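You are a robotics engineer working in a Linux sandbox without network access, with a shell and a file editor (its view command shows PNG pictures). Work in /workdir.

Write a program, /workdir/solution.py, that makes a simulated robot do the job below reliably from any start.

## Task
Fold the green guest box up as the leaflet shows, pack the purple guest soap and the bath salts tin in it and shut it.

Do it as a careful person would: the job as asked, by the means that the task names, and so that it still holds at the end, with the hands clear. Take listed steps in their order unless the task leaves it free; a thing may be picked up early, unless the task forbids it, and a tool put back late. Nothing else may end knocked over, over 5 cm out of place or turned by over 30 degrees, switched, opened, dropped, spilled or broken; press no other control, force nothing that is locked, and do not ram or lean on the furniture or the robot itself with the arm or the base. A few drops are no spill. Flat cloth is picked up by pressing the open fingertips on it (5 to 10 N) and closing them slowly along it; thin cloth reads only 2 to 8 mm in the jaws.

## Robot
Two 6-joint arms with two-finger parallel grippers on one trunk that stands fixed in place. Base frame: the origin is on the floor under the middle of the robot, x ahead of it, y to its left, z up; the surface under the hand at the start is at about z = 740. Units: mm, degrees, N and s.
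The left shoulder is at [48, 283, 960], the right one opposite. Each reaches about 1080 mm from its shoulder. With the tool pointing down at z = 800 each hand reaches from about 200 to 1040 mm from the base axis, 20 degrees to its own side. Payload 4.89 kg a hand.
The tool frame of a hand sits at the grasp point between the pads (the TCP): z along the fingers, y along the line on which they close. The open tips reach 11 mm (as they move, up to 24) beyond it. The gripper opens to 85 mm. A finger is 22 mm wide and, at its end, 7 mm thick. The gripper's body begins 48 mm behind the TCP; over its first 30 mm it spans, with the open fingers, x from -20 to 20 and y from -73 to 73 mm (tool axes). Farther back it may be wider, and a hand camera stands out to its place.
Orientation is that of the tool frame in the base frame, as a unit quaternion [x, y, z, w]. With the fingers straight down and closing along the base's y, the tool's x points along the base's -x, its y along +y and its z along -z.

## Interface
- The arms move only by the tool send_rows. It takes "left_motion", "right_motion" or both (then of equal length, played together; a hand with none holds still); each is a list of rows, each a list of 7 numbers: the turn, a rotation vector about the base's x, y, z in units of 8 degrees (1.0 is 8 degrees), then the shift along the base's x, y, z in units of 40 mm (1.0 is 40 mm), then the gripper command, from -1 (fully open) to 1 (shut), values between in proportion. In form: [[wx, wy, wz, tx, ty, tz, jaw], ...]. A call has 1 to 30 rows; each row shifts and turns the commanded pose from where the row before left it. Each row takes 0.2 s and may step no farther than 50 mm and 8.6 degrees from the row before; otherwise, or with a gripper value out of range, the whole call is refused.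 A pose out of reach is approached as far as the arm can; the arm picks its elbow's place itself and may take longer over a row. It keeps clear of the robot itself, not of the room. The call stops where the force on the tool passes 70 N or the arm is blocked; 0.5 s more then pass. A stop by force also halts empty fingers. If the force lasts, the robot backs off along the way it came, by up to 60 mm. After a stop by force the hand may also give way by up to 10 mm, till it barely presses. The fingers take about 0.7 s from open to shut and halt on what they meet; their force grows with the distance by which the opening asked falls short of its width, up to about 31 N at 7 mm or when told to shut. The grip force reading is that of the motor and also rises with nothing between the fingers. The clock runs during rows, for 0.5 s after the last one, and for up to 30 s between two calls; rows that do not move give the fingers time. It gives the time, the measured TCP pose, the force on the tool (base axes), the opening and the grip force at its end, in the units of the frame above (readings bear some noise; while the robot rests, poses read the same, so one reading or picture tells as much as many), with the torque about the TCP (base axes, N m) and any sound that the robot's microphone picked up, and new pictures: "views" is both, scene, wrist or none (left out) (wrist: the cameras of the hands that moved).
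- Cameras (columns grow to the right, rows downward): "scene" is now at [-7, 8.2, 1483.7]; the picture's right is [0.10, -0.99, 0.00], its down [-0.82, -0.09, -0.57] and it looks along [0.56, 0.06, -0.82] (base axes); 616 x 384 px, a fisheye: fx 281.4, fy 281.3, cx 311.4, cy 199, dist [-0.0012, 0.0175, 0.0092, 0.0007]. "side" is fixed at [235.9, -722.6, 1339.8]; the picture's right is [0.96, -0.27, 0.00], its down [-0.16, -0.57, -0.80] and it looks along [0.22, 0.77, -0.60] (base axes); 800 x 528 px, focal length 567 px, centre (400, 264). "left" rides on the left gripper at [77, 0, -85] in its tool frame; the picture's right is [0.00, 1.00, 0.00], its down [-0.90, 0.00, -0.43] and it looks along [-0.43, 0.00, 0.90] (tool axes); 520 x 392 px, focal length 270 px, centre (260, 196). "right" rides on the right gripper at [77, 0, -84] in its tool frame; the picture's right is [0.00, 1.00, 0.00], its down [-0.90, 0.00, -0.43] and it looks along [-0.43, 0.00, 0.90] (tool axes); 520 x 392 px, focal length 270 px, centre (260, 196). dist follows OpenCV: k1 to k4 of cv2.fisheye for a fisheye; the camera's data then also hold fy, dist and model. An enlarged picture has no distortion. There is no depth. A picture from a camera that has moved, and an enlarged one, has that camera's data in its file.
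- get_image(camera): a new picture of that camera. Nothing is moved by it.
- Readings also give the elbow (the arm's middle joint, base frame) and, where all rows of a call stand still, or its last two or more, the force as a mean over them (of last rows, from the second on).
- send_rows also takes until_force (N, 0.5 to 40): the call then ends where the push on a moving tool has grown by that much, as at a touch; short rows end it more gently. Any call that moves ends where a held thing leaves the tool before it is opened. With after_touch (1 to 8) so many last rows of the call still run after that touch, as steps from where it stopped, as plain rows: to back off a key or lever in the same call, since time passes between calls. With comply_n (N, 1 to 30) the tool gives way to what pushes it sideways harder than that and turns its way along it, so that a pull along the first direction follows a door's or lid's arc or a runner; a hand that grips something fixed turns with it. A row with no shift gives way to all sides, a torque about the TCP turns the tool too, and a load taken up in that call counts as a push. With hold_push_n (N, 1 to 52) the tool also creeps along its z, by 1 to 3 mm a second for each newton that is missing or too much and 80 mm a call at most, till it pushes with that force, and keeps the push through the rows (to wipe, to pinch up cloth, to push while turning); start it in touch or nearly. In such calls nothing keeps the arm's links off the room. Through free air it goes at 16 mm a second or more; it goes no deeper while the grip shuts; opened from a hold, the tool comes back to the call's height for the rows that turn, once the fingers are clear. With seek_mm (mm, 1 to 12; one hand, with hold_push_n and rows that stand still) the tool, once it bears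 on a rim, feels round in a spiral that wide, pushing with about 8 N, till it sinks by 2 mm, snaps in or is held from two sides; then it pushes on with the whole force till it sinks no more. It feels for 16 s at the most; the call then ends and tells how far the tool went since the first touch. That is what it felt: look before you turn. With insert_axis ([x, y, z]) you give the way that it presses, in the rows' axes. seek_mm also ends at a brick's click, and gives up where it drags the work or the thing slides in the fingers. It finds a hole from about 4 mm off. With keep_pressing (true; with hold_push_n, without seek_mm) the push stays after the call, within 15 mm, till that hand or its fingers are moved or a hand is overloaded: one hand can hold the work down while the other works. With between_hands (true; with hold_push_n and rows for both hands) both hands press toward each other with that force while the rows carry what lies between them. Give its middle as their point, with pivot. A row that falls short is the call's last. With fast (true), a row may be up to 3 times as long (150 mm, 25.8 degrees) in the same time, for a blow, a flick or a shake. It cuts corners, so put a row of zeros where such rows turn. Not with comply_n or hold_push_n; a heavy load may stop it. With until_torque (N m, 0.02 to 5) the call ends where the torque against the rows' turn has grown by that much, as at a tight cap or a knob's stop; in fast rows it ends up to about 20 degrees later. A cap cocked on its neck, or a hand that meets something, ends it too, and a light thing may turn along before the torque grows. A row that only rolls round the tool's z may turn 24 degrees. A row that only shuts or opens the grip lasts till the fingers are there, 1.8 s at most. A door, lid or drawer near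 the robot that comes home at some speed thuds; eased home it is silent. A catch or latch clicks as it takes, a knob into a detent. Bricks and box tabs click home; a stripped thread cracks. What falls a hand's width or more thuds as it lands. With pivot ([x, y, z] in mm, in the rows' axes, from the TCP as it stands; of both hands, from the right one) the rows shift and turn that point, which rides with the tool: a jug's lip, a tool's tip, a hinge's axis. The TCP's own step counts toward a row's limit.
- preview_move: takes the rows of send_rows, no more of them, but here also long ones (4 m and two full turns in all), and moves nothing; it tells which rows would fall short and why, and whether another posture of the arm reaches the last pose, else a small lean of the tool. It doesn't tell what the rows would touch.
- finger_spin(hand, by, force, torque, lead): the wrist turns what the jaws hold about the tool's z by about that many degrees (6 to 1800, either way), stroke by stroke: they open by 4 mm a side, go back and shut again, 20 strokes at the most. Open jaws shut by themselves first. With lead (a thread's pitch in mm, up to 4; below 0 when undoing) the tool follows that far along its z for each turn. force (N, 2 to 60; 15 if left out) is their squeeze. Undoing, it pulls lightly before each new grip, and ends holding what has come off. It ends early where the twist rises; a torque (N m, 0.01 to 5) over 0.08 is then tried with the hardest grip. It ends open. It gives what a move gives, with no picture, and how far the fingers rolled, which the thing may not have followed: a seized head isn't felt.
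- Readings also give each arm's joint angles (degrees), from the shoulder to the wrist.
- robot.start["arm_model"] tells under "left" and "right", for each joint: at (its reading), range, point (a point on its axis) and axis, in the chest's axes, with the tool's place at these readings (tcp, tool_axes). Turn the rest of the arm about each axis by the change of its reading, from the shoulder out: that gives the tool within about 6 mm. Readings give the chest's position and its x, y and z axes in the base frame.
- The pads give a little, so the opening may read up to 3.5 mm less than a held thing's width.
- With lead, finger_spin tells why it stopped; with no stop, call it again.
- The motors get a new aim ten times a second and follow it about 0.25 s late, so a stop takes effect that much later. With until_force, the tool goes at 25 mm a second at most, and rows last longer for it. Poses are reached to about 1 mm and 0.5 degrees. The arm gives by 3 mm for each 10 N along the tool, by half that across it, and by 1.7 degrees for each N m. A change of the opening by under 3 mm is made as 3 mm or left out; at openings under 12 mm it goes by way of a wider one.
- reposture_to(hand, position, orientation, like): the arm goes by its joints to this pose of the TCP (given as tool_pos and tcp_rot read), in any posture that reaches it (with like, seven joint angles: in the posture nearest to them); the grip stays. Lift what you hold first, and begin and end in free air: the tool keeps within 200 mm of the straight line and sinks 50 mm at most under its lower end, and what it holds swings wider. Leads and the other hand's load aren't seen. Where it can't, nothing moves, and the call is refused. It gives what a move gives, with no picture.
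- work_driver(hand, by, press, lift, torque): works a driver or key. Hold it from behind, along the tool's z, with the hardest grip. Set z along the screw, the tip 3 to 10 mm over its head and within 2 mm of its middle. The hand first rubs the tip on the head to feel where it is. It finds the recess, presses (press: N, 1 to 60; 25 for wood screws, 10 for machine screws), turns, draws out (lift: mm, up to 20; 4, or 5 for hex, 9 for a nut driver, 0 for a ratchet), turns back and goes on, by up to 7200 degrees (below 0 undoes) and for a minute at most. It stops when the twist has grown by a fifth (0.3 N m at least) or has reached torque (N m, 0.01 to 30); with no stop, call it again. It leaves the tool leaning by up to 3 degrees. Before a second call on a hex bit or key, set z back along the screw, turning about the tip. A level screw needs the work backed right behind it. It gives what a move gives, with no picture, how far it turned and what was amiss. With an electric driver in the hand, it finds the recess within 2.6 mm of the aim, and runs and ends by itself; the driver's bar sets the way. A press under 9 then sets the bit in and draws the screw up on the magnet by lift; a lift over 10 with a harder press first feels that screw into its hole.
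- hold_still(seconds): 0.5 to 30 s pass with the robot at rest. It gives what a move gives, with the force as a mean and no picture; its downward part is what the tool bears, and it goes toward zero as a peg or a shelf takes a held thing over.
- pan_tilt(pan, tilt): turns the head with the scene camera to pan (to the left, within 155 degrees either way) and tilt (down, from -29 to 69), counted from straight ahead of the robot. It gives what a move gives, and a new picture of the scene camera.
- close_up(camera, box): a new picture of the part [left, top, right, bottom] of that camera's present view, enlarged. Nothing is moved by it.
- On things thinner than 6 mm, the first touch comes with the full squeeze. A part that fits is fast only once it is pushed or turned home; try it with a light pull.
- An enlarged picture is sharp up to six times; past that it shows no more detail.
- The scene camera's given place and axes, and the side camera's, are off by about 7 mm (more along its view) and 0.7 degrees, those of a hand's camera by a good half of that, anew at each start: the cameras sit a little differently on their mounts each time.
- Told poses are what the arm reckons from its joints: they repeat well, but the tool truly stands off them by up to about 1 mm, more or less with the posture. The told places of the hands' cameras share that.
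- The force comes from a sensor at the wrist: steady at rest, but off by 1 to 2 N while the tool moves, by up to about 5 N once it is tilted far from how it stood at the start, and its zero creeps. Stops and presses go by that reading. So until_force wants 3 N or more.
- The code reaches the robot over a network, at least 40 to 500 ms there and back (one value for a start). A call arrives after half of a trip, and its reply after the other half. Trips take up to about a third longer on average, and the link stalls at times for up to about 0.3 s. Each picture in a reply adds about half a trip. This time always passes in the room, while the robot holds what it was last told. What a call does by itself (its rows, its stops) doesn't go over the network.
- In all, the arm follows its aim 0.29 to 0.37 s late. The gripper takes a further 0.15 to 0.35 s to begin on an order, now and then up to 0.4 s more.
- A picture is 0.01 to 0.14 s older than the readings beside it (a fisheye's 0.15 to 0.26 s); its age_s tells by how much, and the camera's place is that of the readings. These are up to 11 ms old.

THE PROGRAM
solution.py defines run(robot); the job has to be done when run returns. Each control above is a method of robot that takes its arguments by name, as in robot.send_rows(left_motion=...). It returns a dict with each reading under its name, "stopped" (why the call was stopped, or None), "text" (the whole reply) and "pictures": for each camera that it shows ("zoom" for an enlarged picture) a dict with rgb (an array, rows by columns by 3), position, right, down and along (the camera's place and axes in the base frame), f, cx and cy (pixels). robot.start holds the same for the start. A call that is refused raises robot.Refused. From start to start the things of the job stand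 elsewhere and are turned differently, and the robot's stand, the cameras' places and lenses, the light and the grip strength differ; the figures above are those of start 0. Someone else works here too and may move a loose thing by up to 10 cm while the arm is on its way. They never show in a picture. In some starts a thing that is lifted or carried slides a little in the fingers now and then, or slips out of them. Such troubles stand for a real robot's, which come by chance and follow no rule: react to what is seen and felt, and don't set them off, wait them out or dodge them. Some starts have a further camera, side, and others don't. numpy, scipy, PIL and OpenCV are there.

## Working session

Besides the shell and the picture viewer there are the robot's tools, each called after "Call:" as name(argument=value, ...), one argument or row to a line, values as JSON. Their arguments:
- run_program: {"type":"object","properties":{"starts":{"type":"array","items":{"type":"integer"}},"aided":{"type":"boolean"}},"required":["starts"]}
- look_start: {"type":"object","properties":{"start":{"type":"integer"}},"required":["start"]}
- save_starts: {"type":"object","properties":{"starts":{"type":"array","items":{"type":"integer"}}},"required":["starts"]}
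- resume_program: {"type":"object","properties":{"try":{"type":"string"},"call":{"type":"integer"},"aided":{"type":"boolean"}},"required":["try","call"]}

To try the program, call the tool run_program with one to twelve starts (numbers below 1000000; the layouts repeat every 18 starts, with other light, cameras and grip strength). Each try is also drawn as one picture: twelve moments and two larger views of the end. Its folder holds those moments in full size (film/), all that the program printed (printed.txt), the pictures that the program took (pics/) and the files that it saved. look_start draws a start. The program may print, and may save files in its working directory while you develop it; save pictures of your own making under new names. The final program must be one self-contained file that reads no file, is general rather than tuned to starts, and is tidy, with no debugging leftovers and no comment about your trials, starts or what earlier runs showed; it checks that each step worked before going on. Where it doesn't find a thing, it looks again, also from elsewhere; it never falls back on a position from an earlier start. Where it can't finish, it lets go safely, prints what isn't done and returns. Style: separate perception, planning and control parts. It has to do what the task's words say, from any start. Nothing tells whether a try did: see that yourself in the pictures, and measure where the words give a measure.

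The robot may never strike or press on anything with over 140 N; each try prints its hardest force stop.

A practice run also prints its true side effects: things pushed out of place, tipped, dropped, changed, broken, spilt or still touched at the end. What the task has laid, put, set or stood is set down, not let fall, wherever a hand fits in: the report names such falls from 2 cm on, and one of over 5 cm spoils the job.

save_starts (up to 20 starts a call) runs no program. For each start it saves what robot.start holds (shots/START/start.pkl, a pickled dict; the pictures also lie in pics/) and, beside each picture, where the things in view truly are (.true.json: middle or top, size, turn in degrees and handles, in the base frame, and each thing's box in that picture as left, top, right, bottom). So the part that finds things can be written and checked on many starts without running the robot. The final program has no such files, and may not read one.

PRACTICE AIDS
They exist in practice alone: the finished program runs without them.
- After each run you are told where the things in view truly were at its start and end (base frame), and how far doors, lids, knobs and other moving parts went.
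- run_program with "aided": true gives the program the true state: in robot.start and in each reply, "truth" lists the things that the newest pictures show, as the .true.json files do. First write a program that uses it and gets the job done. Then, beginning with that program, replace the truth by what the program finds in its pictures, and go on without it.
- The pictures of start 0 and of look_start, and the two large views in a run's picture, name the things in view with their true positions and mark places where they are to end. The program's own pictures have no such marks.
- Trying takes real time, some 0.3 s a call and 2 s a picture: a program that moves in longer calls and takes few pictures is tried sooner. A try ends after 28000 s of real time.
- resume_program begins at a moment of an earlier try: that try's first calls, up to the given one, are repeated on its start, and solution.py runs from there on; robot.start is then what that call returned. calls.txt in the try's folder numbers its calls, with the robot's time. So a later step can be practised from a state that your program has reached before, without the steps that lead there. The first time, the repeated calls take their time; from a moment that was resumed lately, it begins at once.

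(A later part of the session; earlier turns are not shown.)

```bash
cd /workdir; cat src/4_planning.py
```

```text
# ======================================================================================
# Planning: paths in the box's frame, and where on the table the box has to lie for them
# ======================================================================================

OWN_SIDE = {'left': V, 'right': -V}
SHOULDER = {'left': vec(60, 420, 960), 'right': vec(60, -420, 960)}
CLEAR = 100


def other(hand):
    return HANDS[1 - HANDS.index(hand)]


def pointing(camera, lean=0, toward=V):
    """Fingers down, the hand's camera on the side camera, the hand leaning toward a side."""
    upright = Rotation.from_matrix(np.column_stack([camera, np.cross(-Z, camera), -Z]))
    return turn(np.cross(Z, toward), lean) * upright


def tips_at(point, R, opening=0):
    return Pose(np.asarray(point, float) - R.apply(Z) * finger_reach(opening), R, opening)


def parked(hand):
    """A pose of the base frame, out of the other hand's way and of the head camera's view."""
    return tips_at((430, 340 if hand == 'left' else -540, TABLE + 250), pointing(-U))


def overviews(hand):
    """Poses from which a hand's camera sees the whole box, from two sides."""
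    side = OWN_SIDE[hand]
    return [tips_at(vec(10, -45, 200) - 50 * side, pointing(-U)),
            tips_at(vec(10, -45, 170) + 90 * side, pointing(-U)),
            tips_at(vec(0, -40, 190) + 20 * side, pointing(side))]


def dragging(hand):
    """The wide open fingers set upright on the middle of the base."""
    return tips_at((0, 0, CARD), pointing(OWN_SIDE[hand]), 76)


def sliding(start, goal):
    """Frames on the way to goal.

    The box turns with the fingers only while it slides, so it is rubbed to and fro, at the end of
    the way that is nearer to the robot.
    """
    (x, y, _), (_, way, angle) = goal.place, goal.place - start.place
    strokes = 2 * int(np.ceil(max(0, 9 * abs(angle) - abs(way) - 15) / 80))
    shares = 1 + abs(way) + 40 * np.arange(strokes + 1)
    turns = start.place[2] + 1.15 * angle * shares / shares[-1]
    return ([Frame(min(x, start.place[0]), y - stroke % 2 * 40, yaw) for stroke, yaw in enumerate(turns)]
            + [Frame(x, y, turns[-1])])


def pressing(hand, u, v, lean=30, opening=32):
    """The slightly open fingers set on flat card by their lower edges."""
    R = pointing(OWN_SIDE[hand], lean, OWN_SIDE[hand])
    return tips_at(vec(u, v, CARD) - 11 * R.apply(U), R, opening)


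class EdgeFold:
    """Folds a flat panel by its free edge, with the narrow faces of two slightly open fingers.

    One finger lifts the edge by friction as the hand rolls; the other, still at the table, then
    gets under it. The crease springs back by about half, so the panel is folded on to `over`.
    """
    OPENING = 24
    CORNERS = vec(*[(x, y, 0) for x in (-11, 11) for y in (-17.2, 17.2)])

    def __init__(self, hand, hinge, out, length, camera, side, over, rest, least, dwell=1):
        self.hand, self.hinge, self.out, self.length = hand, vec(*hinge, 0), out, length
        self.camera, self.side = camera, side
        self.over, self.rest, self.least, self.dwell = over, rest, least, dwell

    def pose(self, x, z, roll=12, yaw=-5):
        """The fingers' nearest corner x from the crease, their lowest z over the table."""
        R = (turn(np.cross(self.side, self.out), yaw) * turn(np.cross(self.out, Z), 1)
             * pointing(self.camera, roll, self.side))
        corners = R.apply(self.CORNERS)
        point = self.hinge + (x - (corners @ self.out).min()) * self.out + (z - corners[:, 2].min()) * Z
        return tips_at(point, R, self.OPENING)

    def beside(self, gap, z):
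        return self.pose(self.length + gap, z, -1, 4)

    def lowest(self, pose):
        return (pose.tips + pose.R.apply(self.CORNERS))[:, 2].min()

    def arc(self, angle, squeeze=0, overlap=12):
        along, normal = vec(cosd(angle), sind(angle)), vec(sind(angle), -cosd(angle))
        if angle < 90:
            return self.pose(self.length * along[0] + .75 * normal[0] - squeeze,
                             max(1, self.length * along[1] + .75 - overlap))
        return self.pose(*(vec(0, .75) + (self.length - overlap) * along + .75 * normal))

    def handover(self, skim):
        steps = [(1.8, skim, 1, 4), (1.9, .6, 4, 4), (2, .8, 8, 4), (2.2, 1, 12, 4), (2.6, 1, 12, 0), (3.2, 1, 12, -5)]
        return [self.pose(self.length - x, *rest) for x, *rest in steps] + self.sweep(0, 35)

    def behind(self, angle):
        return self.arc(min(angle, 80) - 8).moved(8 * self.out)

    def sweep(self, start, end=180):
        """The part of the fold between two angles."""
        steps = [(angle, 3, 6.5) for angle in (11, 16, 21, 27, 33)] + [(42, 2.5, 7), (52, 1.5, 9), (62, .5, 11)]
        steps += [(angle,) for angle in np.linspace(72, self.over, int(np.ceil((self.over - 72) / 15)) + 1)]
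        return [self.arc(*step) for step in steps + [(self.over,)] * self.dwell if start < step[0] <= end]

    def retreat(self):
        back = self.rest - 8
        path = [self.arc(angle) for angle in np.arange(self.over - 20, back, -20)] + [self.arc(back)]
        away = path[-1].moved(8 * self.out)
        return path + [away, away.moved(20 * Z), self.beside(6, CLEAR)]

    def key_poses(self):
        return [self.beside(6, 0), self.pose(self.length, 1), self.arc(33), self.arc(64)]


FOLDS = {
    'near side': EdgeFold('right', (-81, 26), -U, 54.4, -U, V, over=146, rest=74, least=62, dwell=5),
    'far side': EdgeFold('right', (81, -30), U, 54.4, -U, -V, over=146, rest=74, least=62, dwell=5),
    'inner wall': EdgeFold('left', (0, 120.7), V, 52.1, V, -U, over=72, rest=27, least=18),
    # The wings have to rest past upright, or they land on the sides' top edges.
    'near wing': EdgeFold('right', (-77.4, -190), -U, 47.3, -U, V, over=180, rest=96, least=89, dwell=12),
    'far wing': EdgeFold('right', (77.4, -190), U, 47.3, -U, -V, over=180, rest=96, least=89, dwell=12),
    # The flap is left springy: it presses on the front wall, and that keeps the lid shut.
    'flap': EdgeFold('right', (0, -233), -V, 47, -V, U, over=100, rest=51, least=40, dwell=5),
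}
EARS = {'near back ear': (-1, -1), 'far back ear': (1, -1), 'near front ear': (-1, 1), 'far front ear': (1, 1)}


def ear_path(name):
    """One finger backs the side while the other sweeps the ear round and closes on it.

    The ears have to rest about square, or their lower corners jam on the front or the back wall.
    """
    su, sv = EARS[name]
    over = (156,) + (162 if sv > 0 else 170,) * 9
    inward, ahead, hinge = -su * U, sv * V, vec(81 * su, 59.6 * sv, 23)

    def at(angle):
        along = inward * sind(angle) + ahead * cosd(angle)
        normal = ahead * sind(angle) - inward * cosd(angle)
        contact = 40 * along + .75 * normal + 11 * ahead - 12 * inward * np.clip((105 - angle) / 30, 0, 1)
        opening = contact @ inward + np.interp(angle, [105, 135], [30, .75])
        opening = max(16, opening) if angle < 150 else opening
        return tips_at(hinge + contact - inward * opening / 2, pointing(ahead), opening)

    sweep = [at(angle) for angle in (*range(0, 136, 15), 148, *over, 135, 105, 105)]
    return [sweep[0].moved(-20 * inward)] + sweep + [sweep[-1].moved(20 * Z), sweep[-1].at_height(CLEAR)]


def front_axes(angle):
    """Along a panel of the front that stands at angle, and off its outer face."""
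    return cosd(angle) * V + sind(angle) * Z, sind(angle) * V - cosd(angle) * Z


def on_inner_wall(wall, inner, depth):
    """The point of the inner wall at depth from its crease; inner counts from the front wall."""
    top = wall + np.interp(inner, [25, 50, 140, 180], [0, 12, 14, 45])
    return (vec(0, 62, CARD / 2) + 54 * front_axes(wall)[0] + 4.7 * front_axes(top)[0]
            + depth * front_axes(wall + inner)[0])


def forking(wall, inner, overlap, opening, gap=CARD / 2):
    """The inner wall's edge overlap deep between the fingers, the outer one gap from it."""
    angle = max(wall + inner, 55)
    along, normal = front_axes(angle)
    tips = on_inner_wall(wall, inner, 52) - overlap * along + (gap - opening / 2) * normal
    return tips_at(tips, pointing(-U, 90 - angle), opening)


def front_raise(wall, inner):
    """Takes the inner wall loosely between the fingers and raises the front wall by it, to break its crease."""
    steep = max(inner, 55 - wall)
    path = [forking(wall, inner, -12, 36, 12), forking(wall, inner, 12, 36, 10)]
    path += [forking(wall, angle, 19, 36) for angle in np.linspace(inner, steep, 4)]
    path += [forking(wall, steep, 27, opening) for opening in (24, 12, 6, 6)]
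    path += [forking(angle, np.interp(angle, [wall, 88], [steep, 17]), 28, 6)
             for angle in (*np.arange(wall + 8, 86, 8), *[88] * 14, 76, 64, 52)]
    return path + [forking(42, 28, overlap, 36, 12) for overlap in (26, 26, 26, -24)]


def rolling(wall, inner, depth, lean=0, opening=0, slack=0):
    """One finger on the inner wall's outer face, depth from its crease; opening None backs the wall."""
    normal, backing = front_axes(wall + inner)[1], front_axes(wall)[1]
    up, across = front_axes(90 - lean)
    if wall + inner < 90:
        tip = on_inner_wall(wall, inner, 52) + .75 * normal + 12 * across - (52 - depth) * up
    else:
        bulges = [-y * across + s * up for y, s in ((0, 0), (5.2, 0), (12, 6))]
        tip = on_inner_wall(wall, inner, depth) + .75 * normal - min(bulges, key=lambda q: q @ normal)
    if opening is None:
        opening = max(0, (.75 + slack - (tip - 62 * V - CARD / 2 * Z) @ backing) / (across @ backing))
    return tips_at(tip + across * opening / 2, pointing(-U, lean), opening)


def front_roll(wall, inner):
    """From beside the sprung-back wall: raises it against the ears and rolls the inner wall over them."""
    steps = ((25, 32, 32), (35, 38, 31), (44, 44, 30), (53, 51, 30, 0, 12), (61, 57, 30, 2, 22), (69, 62, 31, 6, 32),
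             (77, 67, 33, 10, 40), (84, 72, 35, 16, None, 10), (87, 82, 36, 21, None, 4), (89, 94, 36, 24, None, 2),
             (89, 106, 36, 24, None, 1), (90, 118, 36, 21, None), (90, 132, 36, 16, None), (90, 146, 36, 11, None),
             (90, 158, 36, 6, None), (90, 168, 36, 2, None))
    if inner < 65:
        return ([rolling(wall - 8, min(inner, 25), 32).moved(8 * V)]
                + [rolling(*step) for step in steps if step[0] > wall - 8])
    # An inner wall that leans in already is taken between the fingers together with the front wall.
    around = rolling(wall, inner - 12, 36, 45, None, 10)
    return ([around.backed(40), around]
            + [rolling(angle, inner, 36, lean, None, 3) for angle, lean in np.linspace((wall, 45), (89, 24), 6)]
            + [rolling(*step) for step in steps if step[1] > max(inner, 90)])


def front_seat(tilt, palm, opening):
    """The rolled wall between the fingers, the hand tilted along it, the palm's edge at height palm."""
    point = (-36 * sind(tilt), 63.2 - np.clip(opening, 6, 8.8) / 2, palm - 72 * cosd(tilt) + 20 * sind(tilt))
    return tips_at(point, pointing(-U, tilt, U), opening)


def drawing(sides, above):
    """Two fingers on the back ears' top edges; closing them draws the sides upright."""
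    u = 81 + 46.3 * cosd(sides) - 51.5 * sind(sides)
    z = .75 + 46.3 * sind(sides) + 51.5 * cosd(sides)
    return tips_at((0, -59, z + above), pointing(-V, 8, -V), min(85, 2 * (u - 3.5)))


class LidPath:
    """Paths of the right hand that shut the lid. Angles: back wall, lid on it, flap on the lid."""
    TRACK = -50
    PUSHES = ((26, 0, 14, 54), (34, 0, 15, 54), (42, 0, 17, 52), (52, 0, 20, 49), (62, 0, 23, 46), (72, 0, 26, 44),
              (82, 0, 29, 42), (88, 5, 32, 42), (91, 12, 33, 42), (91, 20, 34, 42), (91, 28, 34, 40), (91, 36, 34, 37),
              (91, 43, 34, 33))

    @staticmethod
    def along(angle):
        return vec(0, -cosd(angle), sind(angle))

    @staticmethod
    def face(angle):
        return vec(0, -sind(angle), -cosd(angle))

    def ridge(self, wall, lid):
        """The flap's crease."""
        return vec(self.TRACK, -62, .75) + WALL * self.along(wall) + LID * self.along(wall + lid)

    def rear_tip_at(self, point, lean, opening):
        return tips_at(point + opening / 2 * vec(0, cosd(lean), sind(lean)), pointing(-U, lean, -V), opening)

    def pinching(self, wall, lid, flap, opening):
        angle = wall + lid + flap
        return tips_at(self.ridge(wall, lid) + 22 * self.along(angle), pointing(-U, 90 - angle, -V), opening)

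    def pushing(self, wall, lid, behind, lean, opening=85):
        """The rear finger on the lid, behind the ridge; the flap stays between the fingers."""
        angle = wall + lid
        return self.rear_tip_at(self.ridge(wall, lid) - behind * self.along(angle) + .75 * self.face(angle),
                                lean, opening)

    def tucking(self, wall, slope, flap, below=29, opening=57):
        """The rear finger on the lid, the front one on the flap, below the ridge."""
        angle = 180 - slope
        ridge = self.ridge(wall, angle - wall)
        front = ridge + below * self.along(angle + flap) + .75 * self.face(angle + flap)
        lean = slope - np.degrees(np.arcsin(((ridge - front) @ self.face(angle) + .75) / opening))
        return self.rear_tip_at(front - opening * vec(0, cosd(lean), sind(lean)), lean, opening)

    def swing(self, wall, lid, flap):
        """Raises lid and back wall as one by the flap, which breaks the wall's crease alone, and lets go."""
        pinch = self.pinching(wall, lid, flap, 36)
        path = [pinch.backed(35), pinch] + [pinch.opened(0)] * 5
        path += [self.pinching(angle, 0, flap - angle / 4, 0)
                 for angle in (*np.arange(wall + .7 * lid + 5, 81, 6), 83, *range(77, 31, -6))]
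        free = self.pinching(32, 0, flap - 7, 40)
        return path + [free] * 3 + [free.backed(35), free.backed(70)]

    def wings_in(self, wall, lid):
        """Gets the rear finger behind the lid, and pushes the wall upright and the wings into the box."""
        totals = [step[0] + step[1] for step in self.PUSHES]
        behind, lean = (np.interp(wall + lid, totals, column) for column in np.transpose(self.PUSHES)[2:])
        entry = self.pushing(wall, lid, behind, lean).moved(24 * self.face(wall + lid))
        return [entry.backed(70), entry] + [self.pushing(*step) for step, total in zip(self.PUSHES, totals)
                                            if total > min(wall + lid - 4, totals[-2])]

    def flap_in(self):
        """Pushing the flap tips the back wall a little, until the wings catch on the ears."""
        return [self.pushing(91, 43, 34, 32, opening) for opening in (74, 64)] + [self.tucking(*step) for step in (
            (90, 45, 46), (89, 44, 60), (87, 42, 74), (86, 40, 85), (85.5, 37, 95), (85.5, 33, 102),
            (85.5, 29, 105), (85.5, 25, 105, 28), (85.5, 21, 105, 26), (85.5, 17, 102, 22))]

    def down(self):
        return ([self.pushing(86, 78, 52, -2, 68), self.pushing(86, 79, 52, 0, 78)]
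                + [self.pushing(wall, lid, 51, 0) for wall, lid in ((86, 80), (86, 80), (88, 82), (89, 86), (90, 89), (90, 91.5))])

    def key_poses(self):
        return [self.pinching(0, 0, 50, 36), self.pinching(40, 0, 40, 0), self.pushing(18, 0, 14, 54),
                self.pushing(*self.PUSHES[4])]


LID_PATH = LidPath()


class Hold(NamedTuple):
    """Which hand keeps the box in place during a step, where, and how deep it is sent into the card."""
    hand: str
    pose: Pose
    depth: float = 10


LEFT_ON_BASE = Hold('left', pressing('left', -15, 39))
RIGHT_ON_BASE = Hold('right', pressing('right', 0, -12, opening=24))
LEFT_ON_LID = Hold('left', pressing('left', 0, -133, lean=25))
HOLDS = {
    'near side': Hold('left', pressing('left', 52, 39)), 'far side': LEFT_ON_BASE,
    'near back ear': LEFT_ON_BASE, 'far back ear': LEFT_ON_BASE,
    'near front ear': RIGHT_ON_BASE, 'far front ear': RIGHT_ON_BASE, 'inner wall': RIGHT_ON_BASE,
    'near wing': Hold('left', pressing('left', 52, -136, lean=30)), 'far wing': LEFT_ON_LID, 'flap': LEFT_ON_LID,
    'back wall': Hold('left', pressing('left', 15, -8, lean=18, opening=24)),
    'lid': Hold('left', tips_at((48, 65, 53.7), pointing(V, 30, V), 32), 8),
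}
SOAP_BERTH = vec(-30, -3, CARD)
CARRY = 85


def gripping(item, foot, yaw, spread):
    """The fingers on either side of an item that stands at foot, its length turned by yaw from u."""
    R = turn(Z, (yaw + 90) % 180 - 90) * pointing(-U)
    return tips_at(foot + (item.height - 11) * Z, R, item.width).opened(item.width + spread)


def wall_gap(points):
    """Distance from the folded box's walls; below 0 within them."""
    return rectangle_gap(points + V, (80, 57))


def lies_inside(item, foot, yaw):
    if item is TIN:
        return wall_gap(foot) < 4 - item.width / 2
    corners = vec(*product((-item.length / 2, item.length / 2), (-item.width / 2, item.width / 2), [0]))
    return wall_gap(foot + turn(Z, yaw).apply(corners)).max() < 5


def best_grip(item, foot, yaw):
    """The turn of the hand at which the backs of its fingers keep off the walls, and the room that they lack."""
    backs = vec(*product((-12, 12), (-item.width / 2 - 28, item.width / 2 + 28), [0]))

    def lack(turned):
        return max(0, -(wall_gap(foot + turn(Z, turned).apply(backs)) * np.sign(wall_gap(foot))).min())

    best = min([yaw] if item is SOAP else sorted(range(-90, 90, 15), key=abs), key=lack)
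    return best, lack(best)


def tin_berth(soap, yaw):
    """Beside the soap and clear of the wings and the flap; on the soap if that leaves no room."""
    spots = vec(*product(range(-45, 46, 2), range(-27, 22, 6), [CARD]))
    free = np.minimum(rectangle_gap(turn(Z, -yaw).apply(spots - soap), (SOAP.length / 2, SOAP.width / 2)),
                      -rectangle_gap(spots + 3 * V, (72, 54))) - TIN.width / 2
    choices = [(min(room, 8) - lack - abs(spot[1] + 3) / 5, tuple(spot))
               for spot, room in zip(spots, free) if room > 2 and (lack := best_grip(TIN, spot, 0)[1]) < 9]
    return vec(*max(choices)[1]) if choices else np.clip(soap, spots[0], spots[-1]) + SOAP.height * Z


def key_poses(step):
    """The outermost poses of the hand that works in a step."""
    if step in EARS:
        return ear_path(step)[:10:3]
    if step in ('back wall', 'lid'):
        return LID_PATH.key_poses()
    return FOLDS[step].key_poses() + (front_raise(0, 27)[:2] if step == 'inner wall' else [])


def hand_corners(pose):
    tips = [(x, y * (pose.w / 2 + 12), finger_reach(pose.w)) for x in (-11, 11) for y in (-1, 1)]
    body = [(x, y, -48) for x in (-20, 20) for y in (-66, 66)]
    return pose.p + pose.R.apply(tips + body + [(95, 0, -75)])


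def elbow_room(hand, wrists, fingers):
    """How far the wrist could go in or out before the elbow is folded shut or stretched."""
    sign = 1 if hand == 'right' else -1
    arm = wrists - SHOULDER[hand]
    reach = np.maximum(np.hypot(arm[..., 0], arm[..., 1]), 135)
    heading = np.arctan2(arm[..., 1], arm[..., 0]) - sign * np.arcsin(134 / reach)
    outward = fingers[..., 0] * np.cos(heading) + fingers[..., 1] * np.sin(heading)
    link = 100 * unit(np.stack([-fingers[..., 2], outward], -1))
    span = np.hypot(np.maximum(np.sqrt(reach ** 2 - 134 ** 2) - link[..., 0], 0), arm[..., 2] - link[..., 1])
    return np.minimum(span - 153, 800 - span)


class Placer:
    """Finds places for the box where the hands reach and nothing else on the table is touched."""

    def __init__(self, obstacles, blank):
        self.obstacles = obstacles
        self.home = blank.place
        self.near_limit = blank.to_base(np.vstack(list(box_shape({}).values())))[:, 0].min() - 4

    def rooms(self, places, angles, steps):
        """Room to spare at each place (x, y, turn): for the box alone, then up to each of the steps."""
        rotations = Rotation.from_rotvec(np.radians(places[:, 2:]) * Z).as_matrix()
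        origins = np.column_stack([places[:, :2], np.full(len(places), TABLE)])[:, None]

        def turned(points):
            return np.einsum('nij,mj->nmi', rotations, np.asarray(points))

        def gaps(points):
            return [obstacle.gap(origins + turned(np.vstack(points))) for obstacle in self.obstacles]

        def from_edge(points):
            return (origins + turned(points))[..., 0] - self.near_limit

        shape = box_shape(angles)
        rooms = [[from_edge(shape['base'])] + gaps([*shape.values(), *(rim_points(o, 45)[0] for o in shape.values())])]
        for step in steps:
            hold, poses = HOLDS[step], key_poses(step)
            rooms.append(gaps([hand_corners(pose) for pose in poses]))
            for hand, its in ((hold.hand, [hold.pose]), (other(hold.hand), poses)):
                rooms[-1].append(elbow_room(hand, origins + turned([pose.backed(242).p for pose in its]),
                                            turned([pose.R.apply(Z) for pose in its])))
            if step in FOLDS:
                rooms[-1].append(from_edge([poses[0].tips]) + 20)
        return np.minimum.accumulate([np.hstack(room).min(1) for room in rooms])

    def better_place(self, box, steps, enough):
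        """A place nearby with room for the first step and as many more as may be; None if the box may stay."""
        here = box.frame.place
        now = self.rooms(here[None], box.angles, steps[:1])[1, 0] if -18 < here[2] < 32 else -100
        if now > enough:
            return None
        grid = np.meshgrid(self.home[0] + np.arange(-60, 101, 6), self.home[1] + np.arange(-120, 161, 20),
                           np.arange(-12, 28, 3))
        places = np.stack(grid, -1).reshape(-1, 3)
        rooms = np.minimum(self.rooms(places, box.angles, steps)[1:],
                           self.rooms((places + here) / 2, box.angles, []) + 15)
        way = np.linalg.norm((places - here) * (1, 1, 2), axis=1)
        best = np.argmax(2 * np.minimum(rooms[0], 20) + np.clip(rooms, 0, 20).sum(0) / 4 - .08 * way)
        return Frame(*places[best]) if rooms[0, best] > now + 4 else None
```

```bash
cd /workdir; cat src/5_control.py
```

```text
# ======================================================================================
# Control
# ======================================================================================

CAREFUL, BRISK, SLOW = (30, 7), (45, 8.5), (10, 2.5)


class Arms:
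    """Plays paths of poses as rows, and keeps track of where each hand was last sent."""

    def __init__(self, robot):
        self.robot = robot
        self.reading = robot.start
        self.offset = {hand: np.zeros(3) for hand in HANDS}
        self.aim = {hand: self.measured(hand) for hand in HANDS}
        self.clicks = 0

    def measured(self, hand):
        reading = self.reading
        return Pose(reading[hand + '_tool_pos'] + self.offset[hand], Rotation.from_quat(reading[hand + '_tcp_rot']),
                    float(np.clip(reading[hand + '_gripper_width'], 0, 85)))

    def force(self, hand):
        return vec(*self.reading[hand + '_contact_force'])

    def torque(self, hand):
        return vec(*self.reading[hand + '_torque'])

    def sync(self, hand):
        """Counts further rows from where the hand stands, which takes out its lasting error."""
        self.aim[hand] = self.measured(hand).opened(self.aim[hand].w)

    def picture(self, hand):
        self.sync(hand)
        picture = self.robot.get_image(camera=hand)['pictures'][hand]
        return {**picture, 'position': picture['position'] + self.offset[hand]}

    def fell_short(self, hand):
        return np.linalg.norm(self.measured(hand).p - self.aim[hand].p) > 5 + .6 * np.linalg.norm(self.force(hand))

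    def rows(self, paths, pace):
        """Yields, row by row, each hand's row and the pose that it leads to."""
        last = dict(self.aim)
        for poses in zip(*paths.values()):
            legs = {hand: (pose.p - last[hand].p, (pose.R * last[hand].R.inv()).as_rotvec(degrees=True))
                    for hand, pose in zip(paths, poses)}
            count = int(np.ceil(max(max(np.linalg.norm(shift) / pace[0], np.linalg.norm(spin) / pace[1], .5)
                                    for shift, spin in legs.values()) - 1e-6))
            for _ in range(count):
                row = {}
                for (hand, (shift, spin)), pose in zip(legs.items(), poses):
                    R = Rotation.from_rotvec(spin / count, degrees=True) * last[hand].R
                    last[hand] = Pose(last[hand].p + shift / count, R, pose.w)
                    jaw = float(np.clip(1 - pose.w / 42.5, -1, 1))
                    row[hand] = ((spin / count / 8).tolist() + (shift / count / 40).tolist() + [jaw], last[hand])
                yield row

    def play(self, paths, pace=CAREFUL, carrying=False, **options):
        """Runs paths of the base frame; returns why they were stopped, or None.

        Card that springs off the fingers stops a call as a lost load does; unless the hand is
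        carrying something, the path then goes on.
        """
        rows = list(self.rows(paths, pace))
        while rows:
            batch = rows[:30]
            self.reading = self.robot.send_rows(
                **{hand + '_motion': [row[hand][0] for row in batch] for hand in paths}, **options)
            self.clicks += self.reading['text'].partition('heard:')[2].count('click')
            stopped = self.reading['stopped']
            if not stopped:
                self.aim.update({hand: batch[-1][hand][1] for hand in paths})
                for hand in filter(self.fell_short, paths):
                    self.sync(hand)
                    return f'the {hand} arm does not reach'
                rows = rows[30:]
                continue
            aims = dict(self.aim)
            for hand in HANDS:
                self.sync(hand)
            number = re.search(r'row (\d+)', stopped)
            done = min(int(number.group(1)), len(batch)) if number else len(batch)
            self.aim.update({hand: self.aim[hand].opened(batch[done - 1][hand][1].w) for hand in paths})
            if carrying or 'held thing left' not in stopped:
                return stopped
            rest = rows[max(min(done, len(rows) - 1), 0):]
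            paths = {hand: [row[hand][1] if hand in row else aims[hand] for row in rest] for hand in HANDS}
            rows = list(self.rows(paths, pace))
        return None


class Bench:
    """Both hands and their cameras at work on the box. Poses and forces are in the box's frame."""
    GAP = 6

    def __init__(self, robot):
        self.arms = Arms(robot)
        self.box = BoxState(Frame(420, -80, 0))
        self.mounts = {}
        self.held = None
        self.load = None

    def aim(self, hand):
        return self.box.frame.pose_from_base(self.arms.aim[hand])

    def measured(self, hand):
        return self.box.frame.pose_from_base(self.arms.measured(hand))

    def force(self, hand):
        return self.box.frame.rot.inv().apply(self.arms.force(hand))

    def view(self, hand):
        return View(self.arms.picture(hand), self.mounts.get(hand))

    def play(self, hand, path, pace=CAREFUL, **options):
        return self.arms.play({hand: [self.box.frame.pose_to_base(pose) for pose in path]}, pace, **options)

    def move(self, hand, path, pace=CAREFUL, **options):
        stopped = self.play(hand, path, pace, **options)
        if stopped:
            raise Trouble(stopped)

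    def way(self, hand, goal, height=CLEAR):
        """Up, across and down to the goal."""
        here = self.aim(hand)
        ends = [pose.at_height(height) for pose in (here, goal) if pose.tips[2] < height - 1]
        return ends + [goal]

    def travel(self, hand, goal, **options):
        self.move(hand, self.way(hand, goal), BRISK, **options)

    def park(self, *hands):
        for hand in hands:
            goal = self.box.frame.pose_from_base(parked(hand))
            if np.linalg.norm(goal.p - self.aim(hand).p) > 5:
                self.travel(hand, goal)

    def press(self, hand, pose, depth, height=CLEAR):
        """Sets the fingers on the card and leans on it; the arm's give sets the force."""
        self.move(hand, self.way(hand, pose.moved(12 * Z), height), BRISK)
        free = self.force(hand)
        self.move(hand, [pose.moved(z * Z) for z in (3, -1, -depth / 2, -depth)])
        if not .8 * depth < (self.force(hand) - free)[2] < 4.5 * depth:
            raise Trouble('the hand did not come to rest on the box')

    def lift_off(self, hand, height=CLEAR):
        pose = self.aim(hand)
        pose = pose.opened(min(85, pose.w + 4))
        self.move(hand, [pose.moved(6 * Z), pose.moved(14 * Z), pose.at_height(max(height, pose.tips[2] + 28))], BRISK)

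    def hold(self, hold, height=CLEAR):
        self.press(*hold, height)
        self.held = hold

    def release(self, height=CLEAR):
        if self.held:
            hand, self.held = self.held.hand, None
            self.lift_off(hand, height)

    def drag(self, hand, goal):
        """Slides the box to the frame goal under two fingertips; it turns along only if both bear on it."""
        free = self.arms.torque(hand)
        self.press(hand, dragging(hand), 8)
        for _ in range(3):
            pose = self.aim(hand)
            uneven = (self.arms.torque(hand) - free) @ self.arms.aim[hand].R.apply(U)
            if abs(uneven) < .1:
                break
            self.move(hand, [tips_at(pose.tips, pose.R * turn(U, 1.7 * uneven), pose.w)])
        pose = self.aim(hand)
        stopped = self.arms.play({hand: [frame.pose_to_base(pose) for frame in sliding(self.box.frame, goal)]}, SLOW)
        if stopped:
            raise Trouble(stopped)
        self.box.frame = goal
        self.lift_off(hand)

    def feel_table(self, fold):
        """Touches the table beside the edge. Returns the shift that makes heights true there,
        the height that the fingers read at the table, and the force that they read off it."""
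        hand = fold.hand
        self.move(hand, [fold.beside(self.GAP, 12), fold.beside(self.GAP, 5)], BRISK)
        error, free = fold.lowest(self.measured(hand)) - 5, self.force(hand)
        self.move(hand, [fold.beside(self.GAP, z - error) for z in (2, 0, -1.5, -2.5)])
        table = fold.lowest(self.measured(hand))
        return (table - error) * Z, table, free

    def lift_edge(self, fold, skim):
        """Leans on a flat panel's edge and gets a finger under it.

        Returns the shift from the planned path to the edge as it was felt, or None if it got away.
        """
        hand, gap = fold.hand, -2
        level, table, free = self.feel_table(fold)
        path = [fold.beside(self.GAP, skim + .6)] + [fold.beside(x, skim) for x in (self.GAP, self.GAP / 2, 0, gap)]
        for _ in range(5):
            self.move(hand, [pose.moved(level) for pose in path])
            force = self.force(hand) - free
            push = force @ fold.out
            if push > max(6, 4.5 + .6 * force[2]):
                shift = level + (gap + 1.8) * fold.out
                self.move(hand, [pose.moved(shift) for pose in fold.handover(skim)])
                if (self.force(hand) - free) @ fold.out > 2:
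                    return shift
                break
            if fold.lowest(self.measured(hand)) > table + 1.4:
                break
            gap -= np.clip((8 - push) / 2.5, .6, 2)
            path = [fold.beside(gap, skim)]
        self.move(hand, [self.aim(hand).moved(5 * Z), fold.beside(self.GAP, 20), fold.beside(self.GAP, CLEAR)])
        return None

    def draw_sides(self):
        """Draws the sides upright by the back ears, and keeps the box held down by them."""
        for _ in range(3):
            self.move('right', self.way('right', drawing(72, 35)) + [drawing(72, 8)], BRISK)
            free = self.force('right')
            self.move('right', [drawing(72, 2)] + [drawing(sides, -1.5) for sides in (*range(72, 91, 3), 92)]
                      + [drawing(92, -3), drawing(92, -6), drawing(92, -6)])
            self.held = Hold('right', drawing(92, 0), 6)
            if (self.force('right') - free)[2] > 7:
                return
            self.release()
        raise Trouble('the fingers missed the back ears')

    def leave_back_ears(self):
        """Strokes the ears inward as the fingers come off them."""
        pose = self.aim('right')
        self.move('right', [pose.moved(vec(0, *step)) for step in ((3, 3), (7, 4), (11, 5))])
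        self.release()

    def pinch_front_wall(self):
        """Tilts the hand along the rolled wall until the palm is just over it, and closes on it."""
        self.move('left', [front_seat(*step, 8.8) for step in ((14, 84), (28, 74), (40, 64), (48, 58), (48, 53))])
        if self.force('left')[2] > 12:
            raise Trouble('the inner wall did not roll over the ears')
        self.move('left', [front_seat(48, 53, 4)] * 4)

    def seat_tabs(self):
        """Presses the pinched wall's top down with the palm, harder step by step; True if both tabs clicked."""
        before, palm = self.arms.clicks, 52
        for opening in (4,) * 9 + (9,) * 2:
            if self.arms.clicks >= before + 2:
                break
            palm -= np.clip((62 - self.force('left')[2]) / 3, 0, 4)
            self.move('left', [front_seat(48, palm, 4).opened(opening)] * 3)
        centred = front_seat(48, 52, 4).moved(-1.5 * V)
        self.move('left', [front_seat(48, 52, 4)] + [centred.opened(22)] * 3
                  + [centred.moved(12 * Z).opened(22), centred.at_height(CLEAR).opened(30)])
        return self.arms.clicks >= before + 2

    def holds(self, item):
        return abs(self.measured('left').w - item.width + .5) < 2.5

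    def pick(self, item, foot, yaw):
        """Grips an item with the left hand; fingers that meet a wall on their way down try it narrower."""
        pose = gripping(item, foot, yaw, 16)
        self.move('left', self.way('left', pose.at_height(WALL + 10), CARRY), BRISK)
        if self.play('left', [pose], until_force=8):
            self.move('left', [self.aim('left').opened(item.width + 5)] * 3)
            self.play('left', [pose.opened(item.width + 5)], until_force=8)
        low_enough = self.aim('left').p[2] < pose.p[2] + 5 or self.aim('left').tips[2] > WALL - 5
        if low_enough:
            self.move('left', [self.aim('left').opened(item.width - 4)] * 4)
        if not self.holds(item):
            raise Trouble(f'the {item.name} was not gripped')
        self.load = item, self.box.frame.pose_to_base(self.aim('left'))

    def carry(self, item, goal):
        for _ in range(3):
            stopped = self.play('left', self.way('left', goal, CARRY), carrying=True)
            if not self.holds(item):
                raise Trouble(f'the {item.name} slipped from the fingers')
            if not stopped:
                return

    def set_down(self, item, foot):
        """Lowers the item until it stands, and lets go of it; False if it was lost before."""
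        pose = self.aim('left')
        self.play('left', [pose.at_height(foot + 24)], carrying=True)
        self.play('left', [pose.at_height(foot - 3)], carrying=True, until_force=5)
        stood, self.load = self.holds(item), None
        pose = self.aim('left').opened(item.width + 6)
        self.play('left', [pose] * 3 + [pose.moved(20 * Z), pose.at_height(CLEAR)])
        return stood

    def put_back(self):
        """Returns an item that is still in the fingers to where it was taken from."""
        if self.load and self.holds(self.load[0]):
            item, origin = self.load[0], self.box.frame.pose_from_base(self.load[1])
            self.play('left', self.way('left', origin.at_height(CLEAR)), carrying=True)
            self.set_down(item, origin.tips[2])
        self.load = None
```

```bash
cd /workdir; sed -n '/^class Item/,$p' src/3_perception.py; grep -n "class Item" -A14 src/2_box.py; cat dev/x1.py; cat dev/hook.py; cat dev/resume.py
```

```text
140:class Item(NamedTuple):
141-    """A thing to pack: its length, the width across which it is gripped, and its height."""
142-    name: str
143-    length: float
144-    width: float
145-    height: float
146-
147-
148-SOAP = Item('soap', 72, 46, 18)
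149-TIN = Item('tin', 50, 50, 19)
150-TRAY_FLOOR = 5
151-
152-

NAMES = {SOAP: 'purple guest soap', TIN: 'bath salts tin'}
def tell(job, item, tag):
    t = DEV['seen'].get(NAMES[item]); tf = true_frame()
    if tf: job.box.frame = tf
    log(f"#{DEV['n']} {tag} {item.name}", t and (fm(job.box.frame.from_base(t['centre'])), 'yaw', round(t['yaw'] - job.box.frame.place[2]), 'tilt', t['tilt'], [z - 740 for z in t['foot_top_z']]), 'box', tf and fm(tf.place))
    return t
def true_pick(job, item):
    b = job.bench
    for c in (0 * V, 110 * V, 110 * U, 250 * V):
        b.travel('left', tips_at(c + (20, 0, 170), pointing(-U), 85)); b.view('left'); t = tell(job, item, 'LIES')
        if t: break
    if not t: raise Trouble('lost')
    c = job.box.frame.from_base(t['centre']); yaw = (t['yaw'] - job.box.frame.place[2] + 90) % 180 - 90
    foot = vec(c[0], c[1], t['foot_top_z'][0] - 740 - .3)
    if item is TIN: yaw = 90 if abs(c[1]) > 22 and abs(c[0]) < 42 or abs(c[1]) > 62 else 0
    b.travel('left', gripping(item, foot, yaw, 30).at_height(85)); b.view('left')
    b.pick(item, foot, yaw)
def toss(job, item, start, at):
    b = job.bench; start, at = vec(*start, 0), vec(*at, 0)
    pose = lambda p, w: gripping(item, p, 0, -4).at_height(76).opened(w)
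    b.carry(item, pose(start, item.width - 4)); way = unit(at - start)
    b.play('left', [pose(at, item.width - 4), pose(at + 30 * way, item.width + 14)]); b.load = None
    log('TOSS', item.name, start, at)
def experiment(job):
    b = job.bench; DEV['step'] = 'x'
    b.release(); b.park('right'); job.fetch(SOAP)
    lookout = gripping(SOAP, LOOKOUT, 0, -4).at_height(CARRY)
    rows = [b.box.frame.pose_from_base(r['left'][1]) for r in b.arms.rows({'left': [b.box.frame.pose_to_base(p) for p in b.way('left', lookout, CARRY)]}, CAREFUL)]
    log('rows', len(rows))
    for part in (rows[:7], rows[7:9], rows[9:11], rows[11:]):
        stopped = b.play('left', part, carrying=True); b.view('left'); job.robot.get_image(camera='scene'); tell(job, SOAP, 'CARRIED')
        if stopped: break
    for item, tosses in ((SOAP, [((0, 150), (0, 70)), ((0, 150), (0, 55)), ((170, 0), (88, 0)), ((150, 110), (60, 45)), ((0, 170), (0, 90))]),
                         (TIN, [((30, 150), (30, 62)), ((30, 150), (30, 52)), ((170, 0), (78, 0)), ((30, 150), (30, 74)), ((150, 110), (62, 45)), ((30, 170), (30, 88))])):
        try:
            if not (b.load and b.holds(item)): true_pick(job, item) if item is SOAP else job.fetch(item)
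            for t in tosses:
                toss(job, item, *t); true_pick(job, item)
            goal = gripping(item, BERTHS[item], 0, -4); b.carry(item, goal.at_height(CARRY)); b.set_down(item, goal.tips[2])
        except Trouble as e:
            log('!!', e); job.let_go()
Job.steps = lambda self: [('x', partial(experiment, self))]
def steps(self): return [('x', partial(experiment, self))]
Job.attempt = lambda self, action: action()


# ================= DEV HOOK =================
import pickle, time, traceback
np.set_printoptions(precision=1, suppress=True, linewidth=200)
TRIES = 3
def log(*a):
    with open('log.txt', 'a') as f: print(*a, file=f)
def fm(v, n=1): return '(' + ' '.join(f'{x + 0:.{n}f}'.replace('-0.0', '0') for x in v) + ')'
REF = {('green guest box', 'centre'): (0, 0), ('inside', 'top'): (0, -1.34), ('back wall', 'pivot'): (0, -62), ('front wall', 'pivot'): (0, 62), ('left side', 'pivot'): (81, 0), ('right side', 'pivot'): (-81, 0)}
FLAT = {'lid': ((0, -116.1), ['back wall']), 'lid flap': ((0, -232.95), ['back wall', 'lid']), 'left lid wing': ((77.4, -175.1), ['back wall', 'lid']), 'right lid wing': ((-77.4, -175.1), ['back wall', 'lid']),
        'wall top': ((0, 116.05), ['front wall']), 'inner wall': ((0, 120.7), ['front wall', 'wall top']), 'left back ear': ((108.7, -59.65), ['left side']), 'left front ear': ((108.7, 59.65), ['left side']),
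        'right back ear': ((-108.7, -59.65), ['right side']), 'right front ear': ((-108.7, 59.65), ['right side'])}
def mine(n): return n.replace('left', 'far').replace('right', 'near').replace('lid wing', 'wing').replace('lid flap', 'flap')
DEV = {'truth': {}, 'seen': {}, 'n': 0, 'step': '', 'bench': None}
def true_frame():
    seen = DEV['seen']; P = []; Q = []
    for (n, k), p in REF.items():
        if n in seen: P.append(p); Q.append(seen[n][k][:2])
    for n, (p, chain) in FLAT.items():
        if n in seen and all(abs(DEV['truth'].get(c, {'now': 9})['now']) < 3 for c in chain): P.append(p); Q.append(seen[n]['pivot'][:2])
    if len(P) < 2 or np.ptp(np.array(P), axis=0).max() < 50: return None
    P = np.array(P, float); Q = np.array(Q, float); p = P - P.mean(0); q = Q - Q.mean(0)
    a = np.degrees(np.arctan2((p[:, 0] * q[:, 1] - p[:, 1] * q[:, 0]).sum(), (p * q).sum()))
    return Frame(*(Q.mean(0) - turn(Z, a).apply([*P.mean(0), 0])[:2]), a)
def true_angles(src='truth'): return {mine(n): t['now'] for n, t in DEV[src].items() if 'now' in t}
def short(an): return ' '.join(''.join(w[0] for w in n.split()).upper() + f'={a:.0f}' for n, a in sorted(an.items()) if abs(a) > 1.5)
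class Spy:
    def __init__(s, robot): s.r = robot; s.start = robot.start; s.Refused = robot.Refused; s.note(robot.start)
    def note(s, r):
        if r.get('truth'):
            DEV['seen'] = {t['name'].replace('green guest box ', ''): t for t in r['truth']}; DEV['truth'].update(DEV['seen'])
    def __getattr__(s, k):
        def call(*a, **kw):
            r = getattr(s.r, k)(*a, **kw); DEV['n'] += 1; s.note(r); DEV['clock'] = r.get('clock', DEV.get('clock', 0))
            b = DEV['bench']
            for cam, pic in (r.get('pictures') or {}).items():
                tf = true_frame()
                rec = dict(n=DEV['n'], step=DEV['step'], cam=cam, pic={**pic, 'rgb': cv2.imencode('.png', np.asarray(pic['rgb']))[1]}, angles=dict(b.box.angles), unsure=set(b.box.unsure), held=bool(b.held), offset=b.arms.offset.get(cam), prior=b.box.frame.place,
                           true=tf and tf.place, true_angles=true_angles(), seen=DEV['seen'], mount=b.mounts.get(cam))
                with open('views.pkl', 'ab') as f: pickle.dump(rec, f)
            return r
        return call
PROBE = ()
CHUNK = {}
_send = Arms.play
def _play(self, paths, *a, **kw):
    import sys
    f = sys._getframe(1); direct = True
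    while f.f_code.co_name in ('play', 'move', 'travel', '_play'): direct &= f.f_code.co_name != 'travel'; f = f.f_back
    n = len(list(paths.values())[0]); k = CHUNK.get(f.f_code.co_name)
    if k and direct and n > k + 2:
        for i in range(0, n, k):
            r = _play(self, {h: p[i:i + k] for h, p in paths.items()}, *a, **kw)
            if r: break
        return r
    r = _send(self, paths, *a, **kw); b = DEV['bench']; msg = ''
    for h in paths:
        m, c = b.measured(h), b.aim(h)
        msg += f" {h[0].upper()}{fm(m.tips)} e{fm(m.p - c.p)} F{fm(b.force(h), 0)} w{m.w:.1f}"
        if f.f_code.co_name in ('drag', 'press'): msg += f' T{self.torque(h) @ self.aim[h].R.apply(U):.2f}'
    extra = [l[:150] for l in self.reading['text'].split('\n') if l and not re.match(r'(clock|(left|right) joints allow|(left|right)_\w+( angles)?:|chest|head|stops so far)', l)]
    n = DEV['n']
    if f.f_code.co_name in PROBE and direct and DEV['truth']:
        self.robot.get_image(camera='scene'); tf = true_frame()
        extra += ['|', short(true_angles('seen')), tf and fm(np.r_[b.box.frame.from_base(tf.origin)[:2], tf.place[2] - b.box.frame.place[2]]), *[f"TILT{t['tilt']}" for k, t in DEV['seen'].items() if k == 'green guest box' and t['tilt']]]
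    log(f"  #{n} {f.f_code.co_name} t{DEV['clock']:.0f}{msg}", r or '', *extra)
    return r
Arms.play = _play
_locate = locate_box
def locate_box(view, box, held):
    t0 = time.process_time(); s = _locate(view, box, held); tf = true_frame(); f = s and s.frame
    ref = tf or box.frame
    err = f and np.r_[ref.from_base(f.origin)[:2], f.place[2] - ref.place[2]]
    log(f"#{DEV['n']} LOC", 'FAIL' if not f else ('err' if tf else 'moved') + fm(err), 'truemoved' + fm(np.r_[box.frame.from_base(tf.origin)[:2], tf.place[2] - box.frame.place[2]]) if tf else '', short(true_angles('seen')),
        *[f"TILT{t['tilt']}" for n, t in DEV['seen'].items() if n == 'green guest box' and t['tilt']], f'{time.process_time() - t0:.1f}s')
    return s
_range = crease_angles
def crease_angles(view, box, ranges):
    t0 = time.process_time(); r = _range(view, box, ranges)
    log(f"#{DEV['n']} RANGE", *[f"{k} {r[k] if r else -1:.0f} true {true_angles().get(k)}" for k in ranges], f'{time.process_time() - t0:.1f}s')
    return r
_item = find_item
def find_item(view, item, centre, floor, *a):
    f = _item(view, item, centre, floor, *a); t = DEV['seen'].get('purple guest soap' if item is SOAP else 'bath salts tin')
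    log(f"#{DEV['n']} ITEM {item.name} floor {floor}", f and (fm(f.place - [*t['centre'][:2], t['yaw']]) if t else fm(f.place)), t and ('true', fm(DEV['bench'].box.frame.from_base(t['centre'])), t['tilt']))
    return f
_cal = Job.calibrate
def calibrate(self, hand):
    _cal(self, hand); tf = true_frame()
    log(f"#{DEV['n']} CAL {hand} mount", np.round(self.bench.mounts[hand], 2).tolist(), 'frame', fm(self.box.frame.place), tf and 'err' + fm(self.box.frame.place - tf.place))
Job.calibrate = calibrate
_drag = Bench.drag
def drag(self, hand, goal):
    log(f"#{DEV['n']} DRAG {hand}", fm(goal.place - self.box.frame.place)); _drag(self, hand, goal)
Bench.drag = drag
_attempt = Job.attempt
def attempt(self, action, tries=3):
    DEV['step'] = name = getattr(action, 'func', action).__name__ + ' ' + ' '.join(getattr(a, 'name', a) for a in getattr(action, 'args', []))
    DEV['bench'] = self.bench
    def logged():
        log(f"#{DEV['n']} == {name} t{DEV.get('clock', 0):.0f}")
        with open('states.pkl', 'ab') as f:
            pickle.dump(dict(n=DEV['n'], step=name, place=self.box.frame.place, angles=dict(self.box.angles), unsure=set(self.box.unsure), offset=dict(self.bench.arms.offset), mounts=dict(self.bench.mounts), clicks=self.bench.arms.clicks,
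                             aim={h: (p.p, p.R.as_quat(), p.w) for h, p in self.bench.arms.aim.items()}, held=[k for k, v in HOLDS.items() if v is self.bench.held][:1],
                             obstacles=self.placer and [(o.frame.place, *o[1:]) for o in self.placer.obstacles], placer=self.placer and (self.placer.home, self.placer.near_limit)), f)
        try: action()
        except Exception as e:
            log(f"#{DEV['n']} !! {type(e).__name__} {e}", '' if isinstance(e, Trouble) else traceback.format_exc()); raise
    return _attempt(self, logged, min(tries, TRIES))
Job.attempt = attempt
_run = run
def run(robot):
    try: _run(Spy(robot))
    except Exception as e: log('CRASH', traceback.format_exc()); print('CRASH', repr(e))
"""resume.py RUN CALL [extra hooks] : builds solution.py to go on from the step that began after that call"""
import sys,pickle,base64,subprocess
run,n=sys.argv[1],int(sys.argv[2]); f=open(f'/workdir/runs/{run}/states.pkl','rb'); S=[]
while True:
    try: S.append(pickle.load(f))
    except EOFError: break
import os
st=[s for s in S if s['n']==n][-1]; st['step']=os.environ.get('STEP',st['step']); print(st['step'],{k:round(float(v)) for k,v in st['angles'].items()},st['unsure'],st['held'])
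open('/tmp/resume_hook.py','w').write(f'''
import base64
ST = pickle.loads(base64.b64decode({base64.b64encode(pickle.dumps(st))!r}))
_init, _steps, _arms = Job.__init__, Job.steps, Arms.__init__
def arms_init(self, robot):
    if 'left_tool_pos' not in robot.start: robot.start = robot.hold_still(seconds=.5)
    _arms(self, robot)
def init(self, robot):
    DEV['bench'] = None; DEV['n'] = ST['n']; _init(self, robot); b = self.bench; DEV['bench'] = b
    self.box.frame = Frame(*ST['place']); self.box.angles.update(ST['angles']); self.box.unsure.update(ST['unsure'])
    b.arms.offset = ST['offset']; b.mounts = ST['mounts']; b.arms.clicks = ST['clicks']
    b.arms.aim = {{h: Pose(p, Rotation.from_quat(q), w) for h, (p, q, w) in ST['aim'].items()}}
    b.held = HOLDS[ST['held'][0]] if ST['held'] else None
    obstacles = [Obstacle(Frame(*o[0]), *o[1:]) for o in ST['obstacles']]
    self.placer = Placer(obstacles, self.box.frame); self.placer.home, self.placer.near_limit = ST['placer']
    self.tray = ([o for o in obstacles if o.height == 30] or [None])[0]
def steps(self):
    all_ = _steps(self); names = [getattr(a, 'func', a).__name__ + ' ' + ' '.join(getattr(x, 'name', x) for x in getattr(a, 'args', [])) for _, a in all_]
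    return all_[names.index(ST['step']):][:globals().get('NSTEPS', 99)]
_run2 = run
def run(robot):
    if robot.start.get('clock', 9) > 1: Job.__init__, Job.steps, Arms.__init__ = init, steps, arms_init
    _run2(robot)
''')
subprocess.run(['/workdir/dev/build.sh','dev/hook.py','/tmp/resume_hook.py',*sys.argv[3:]])
```

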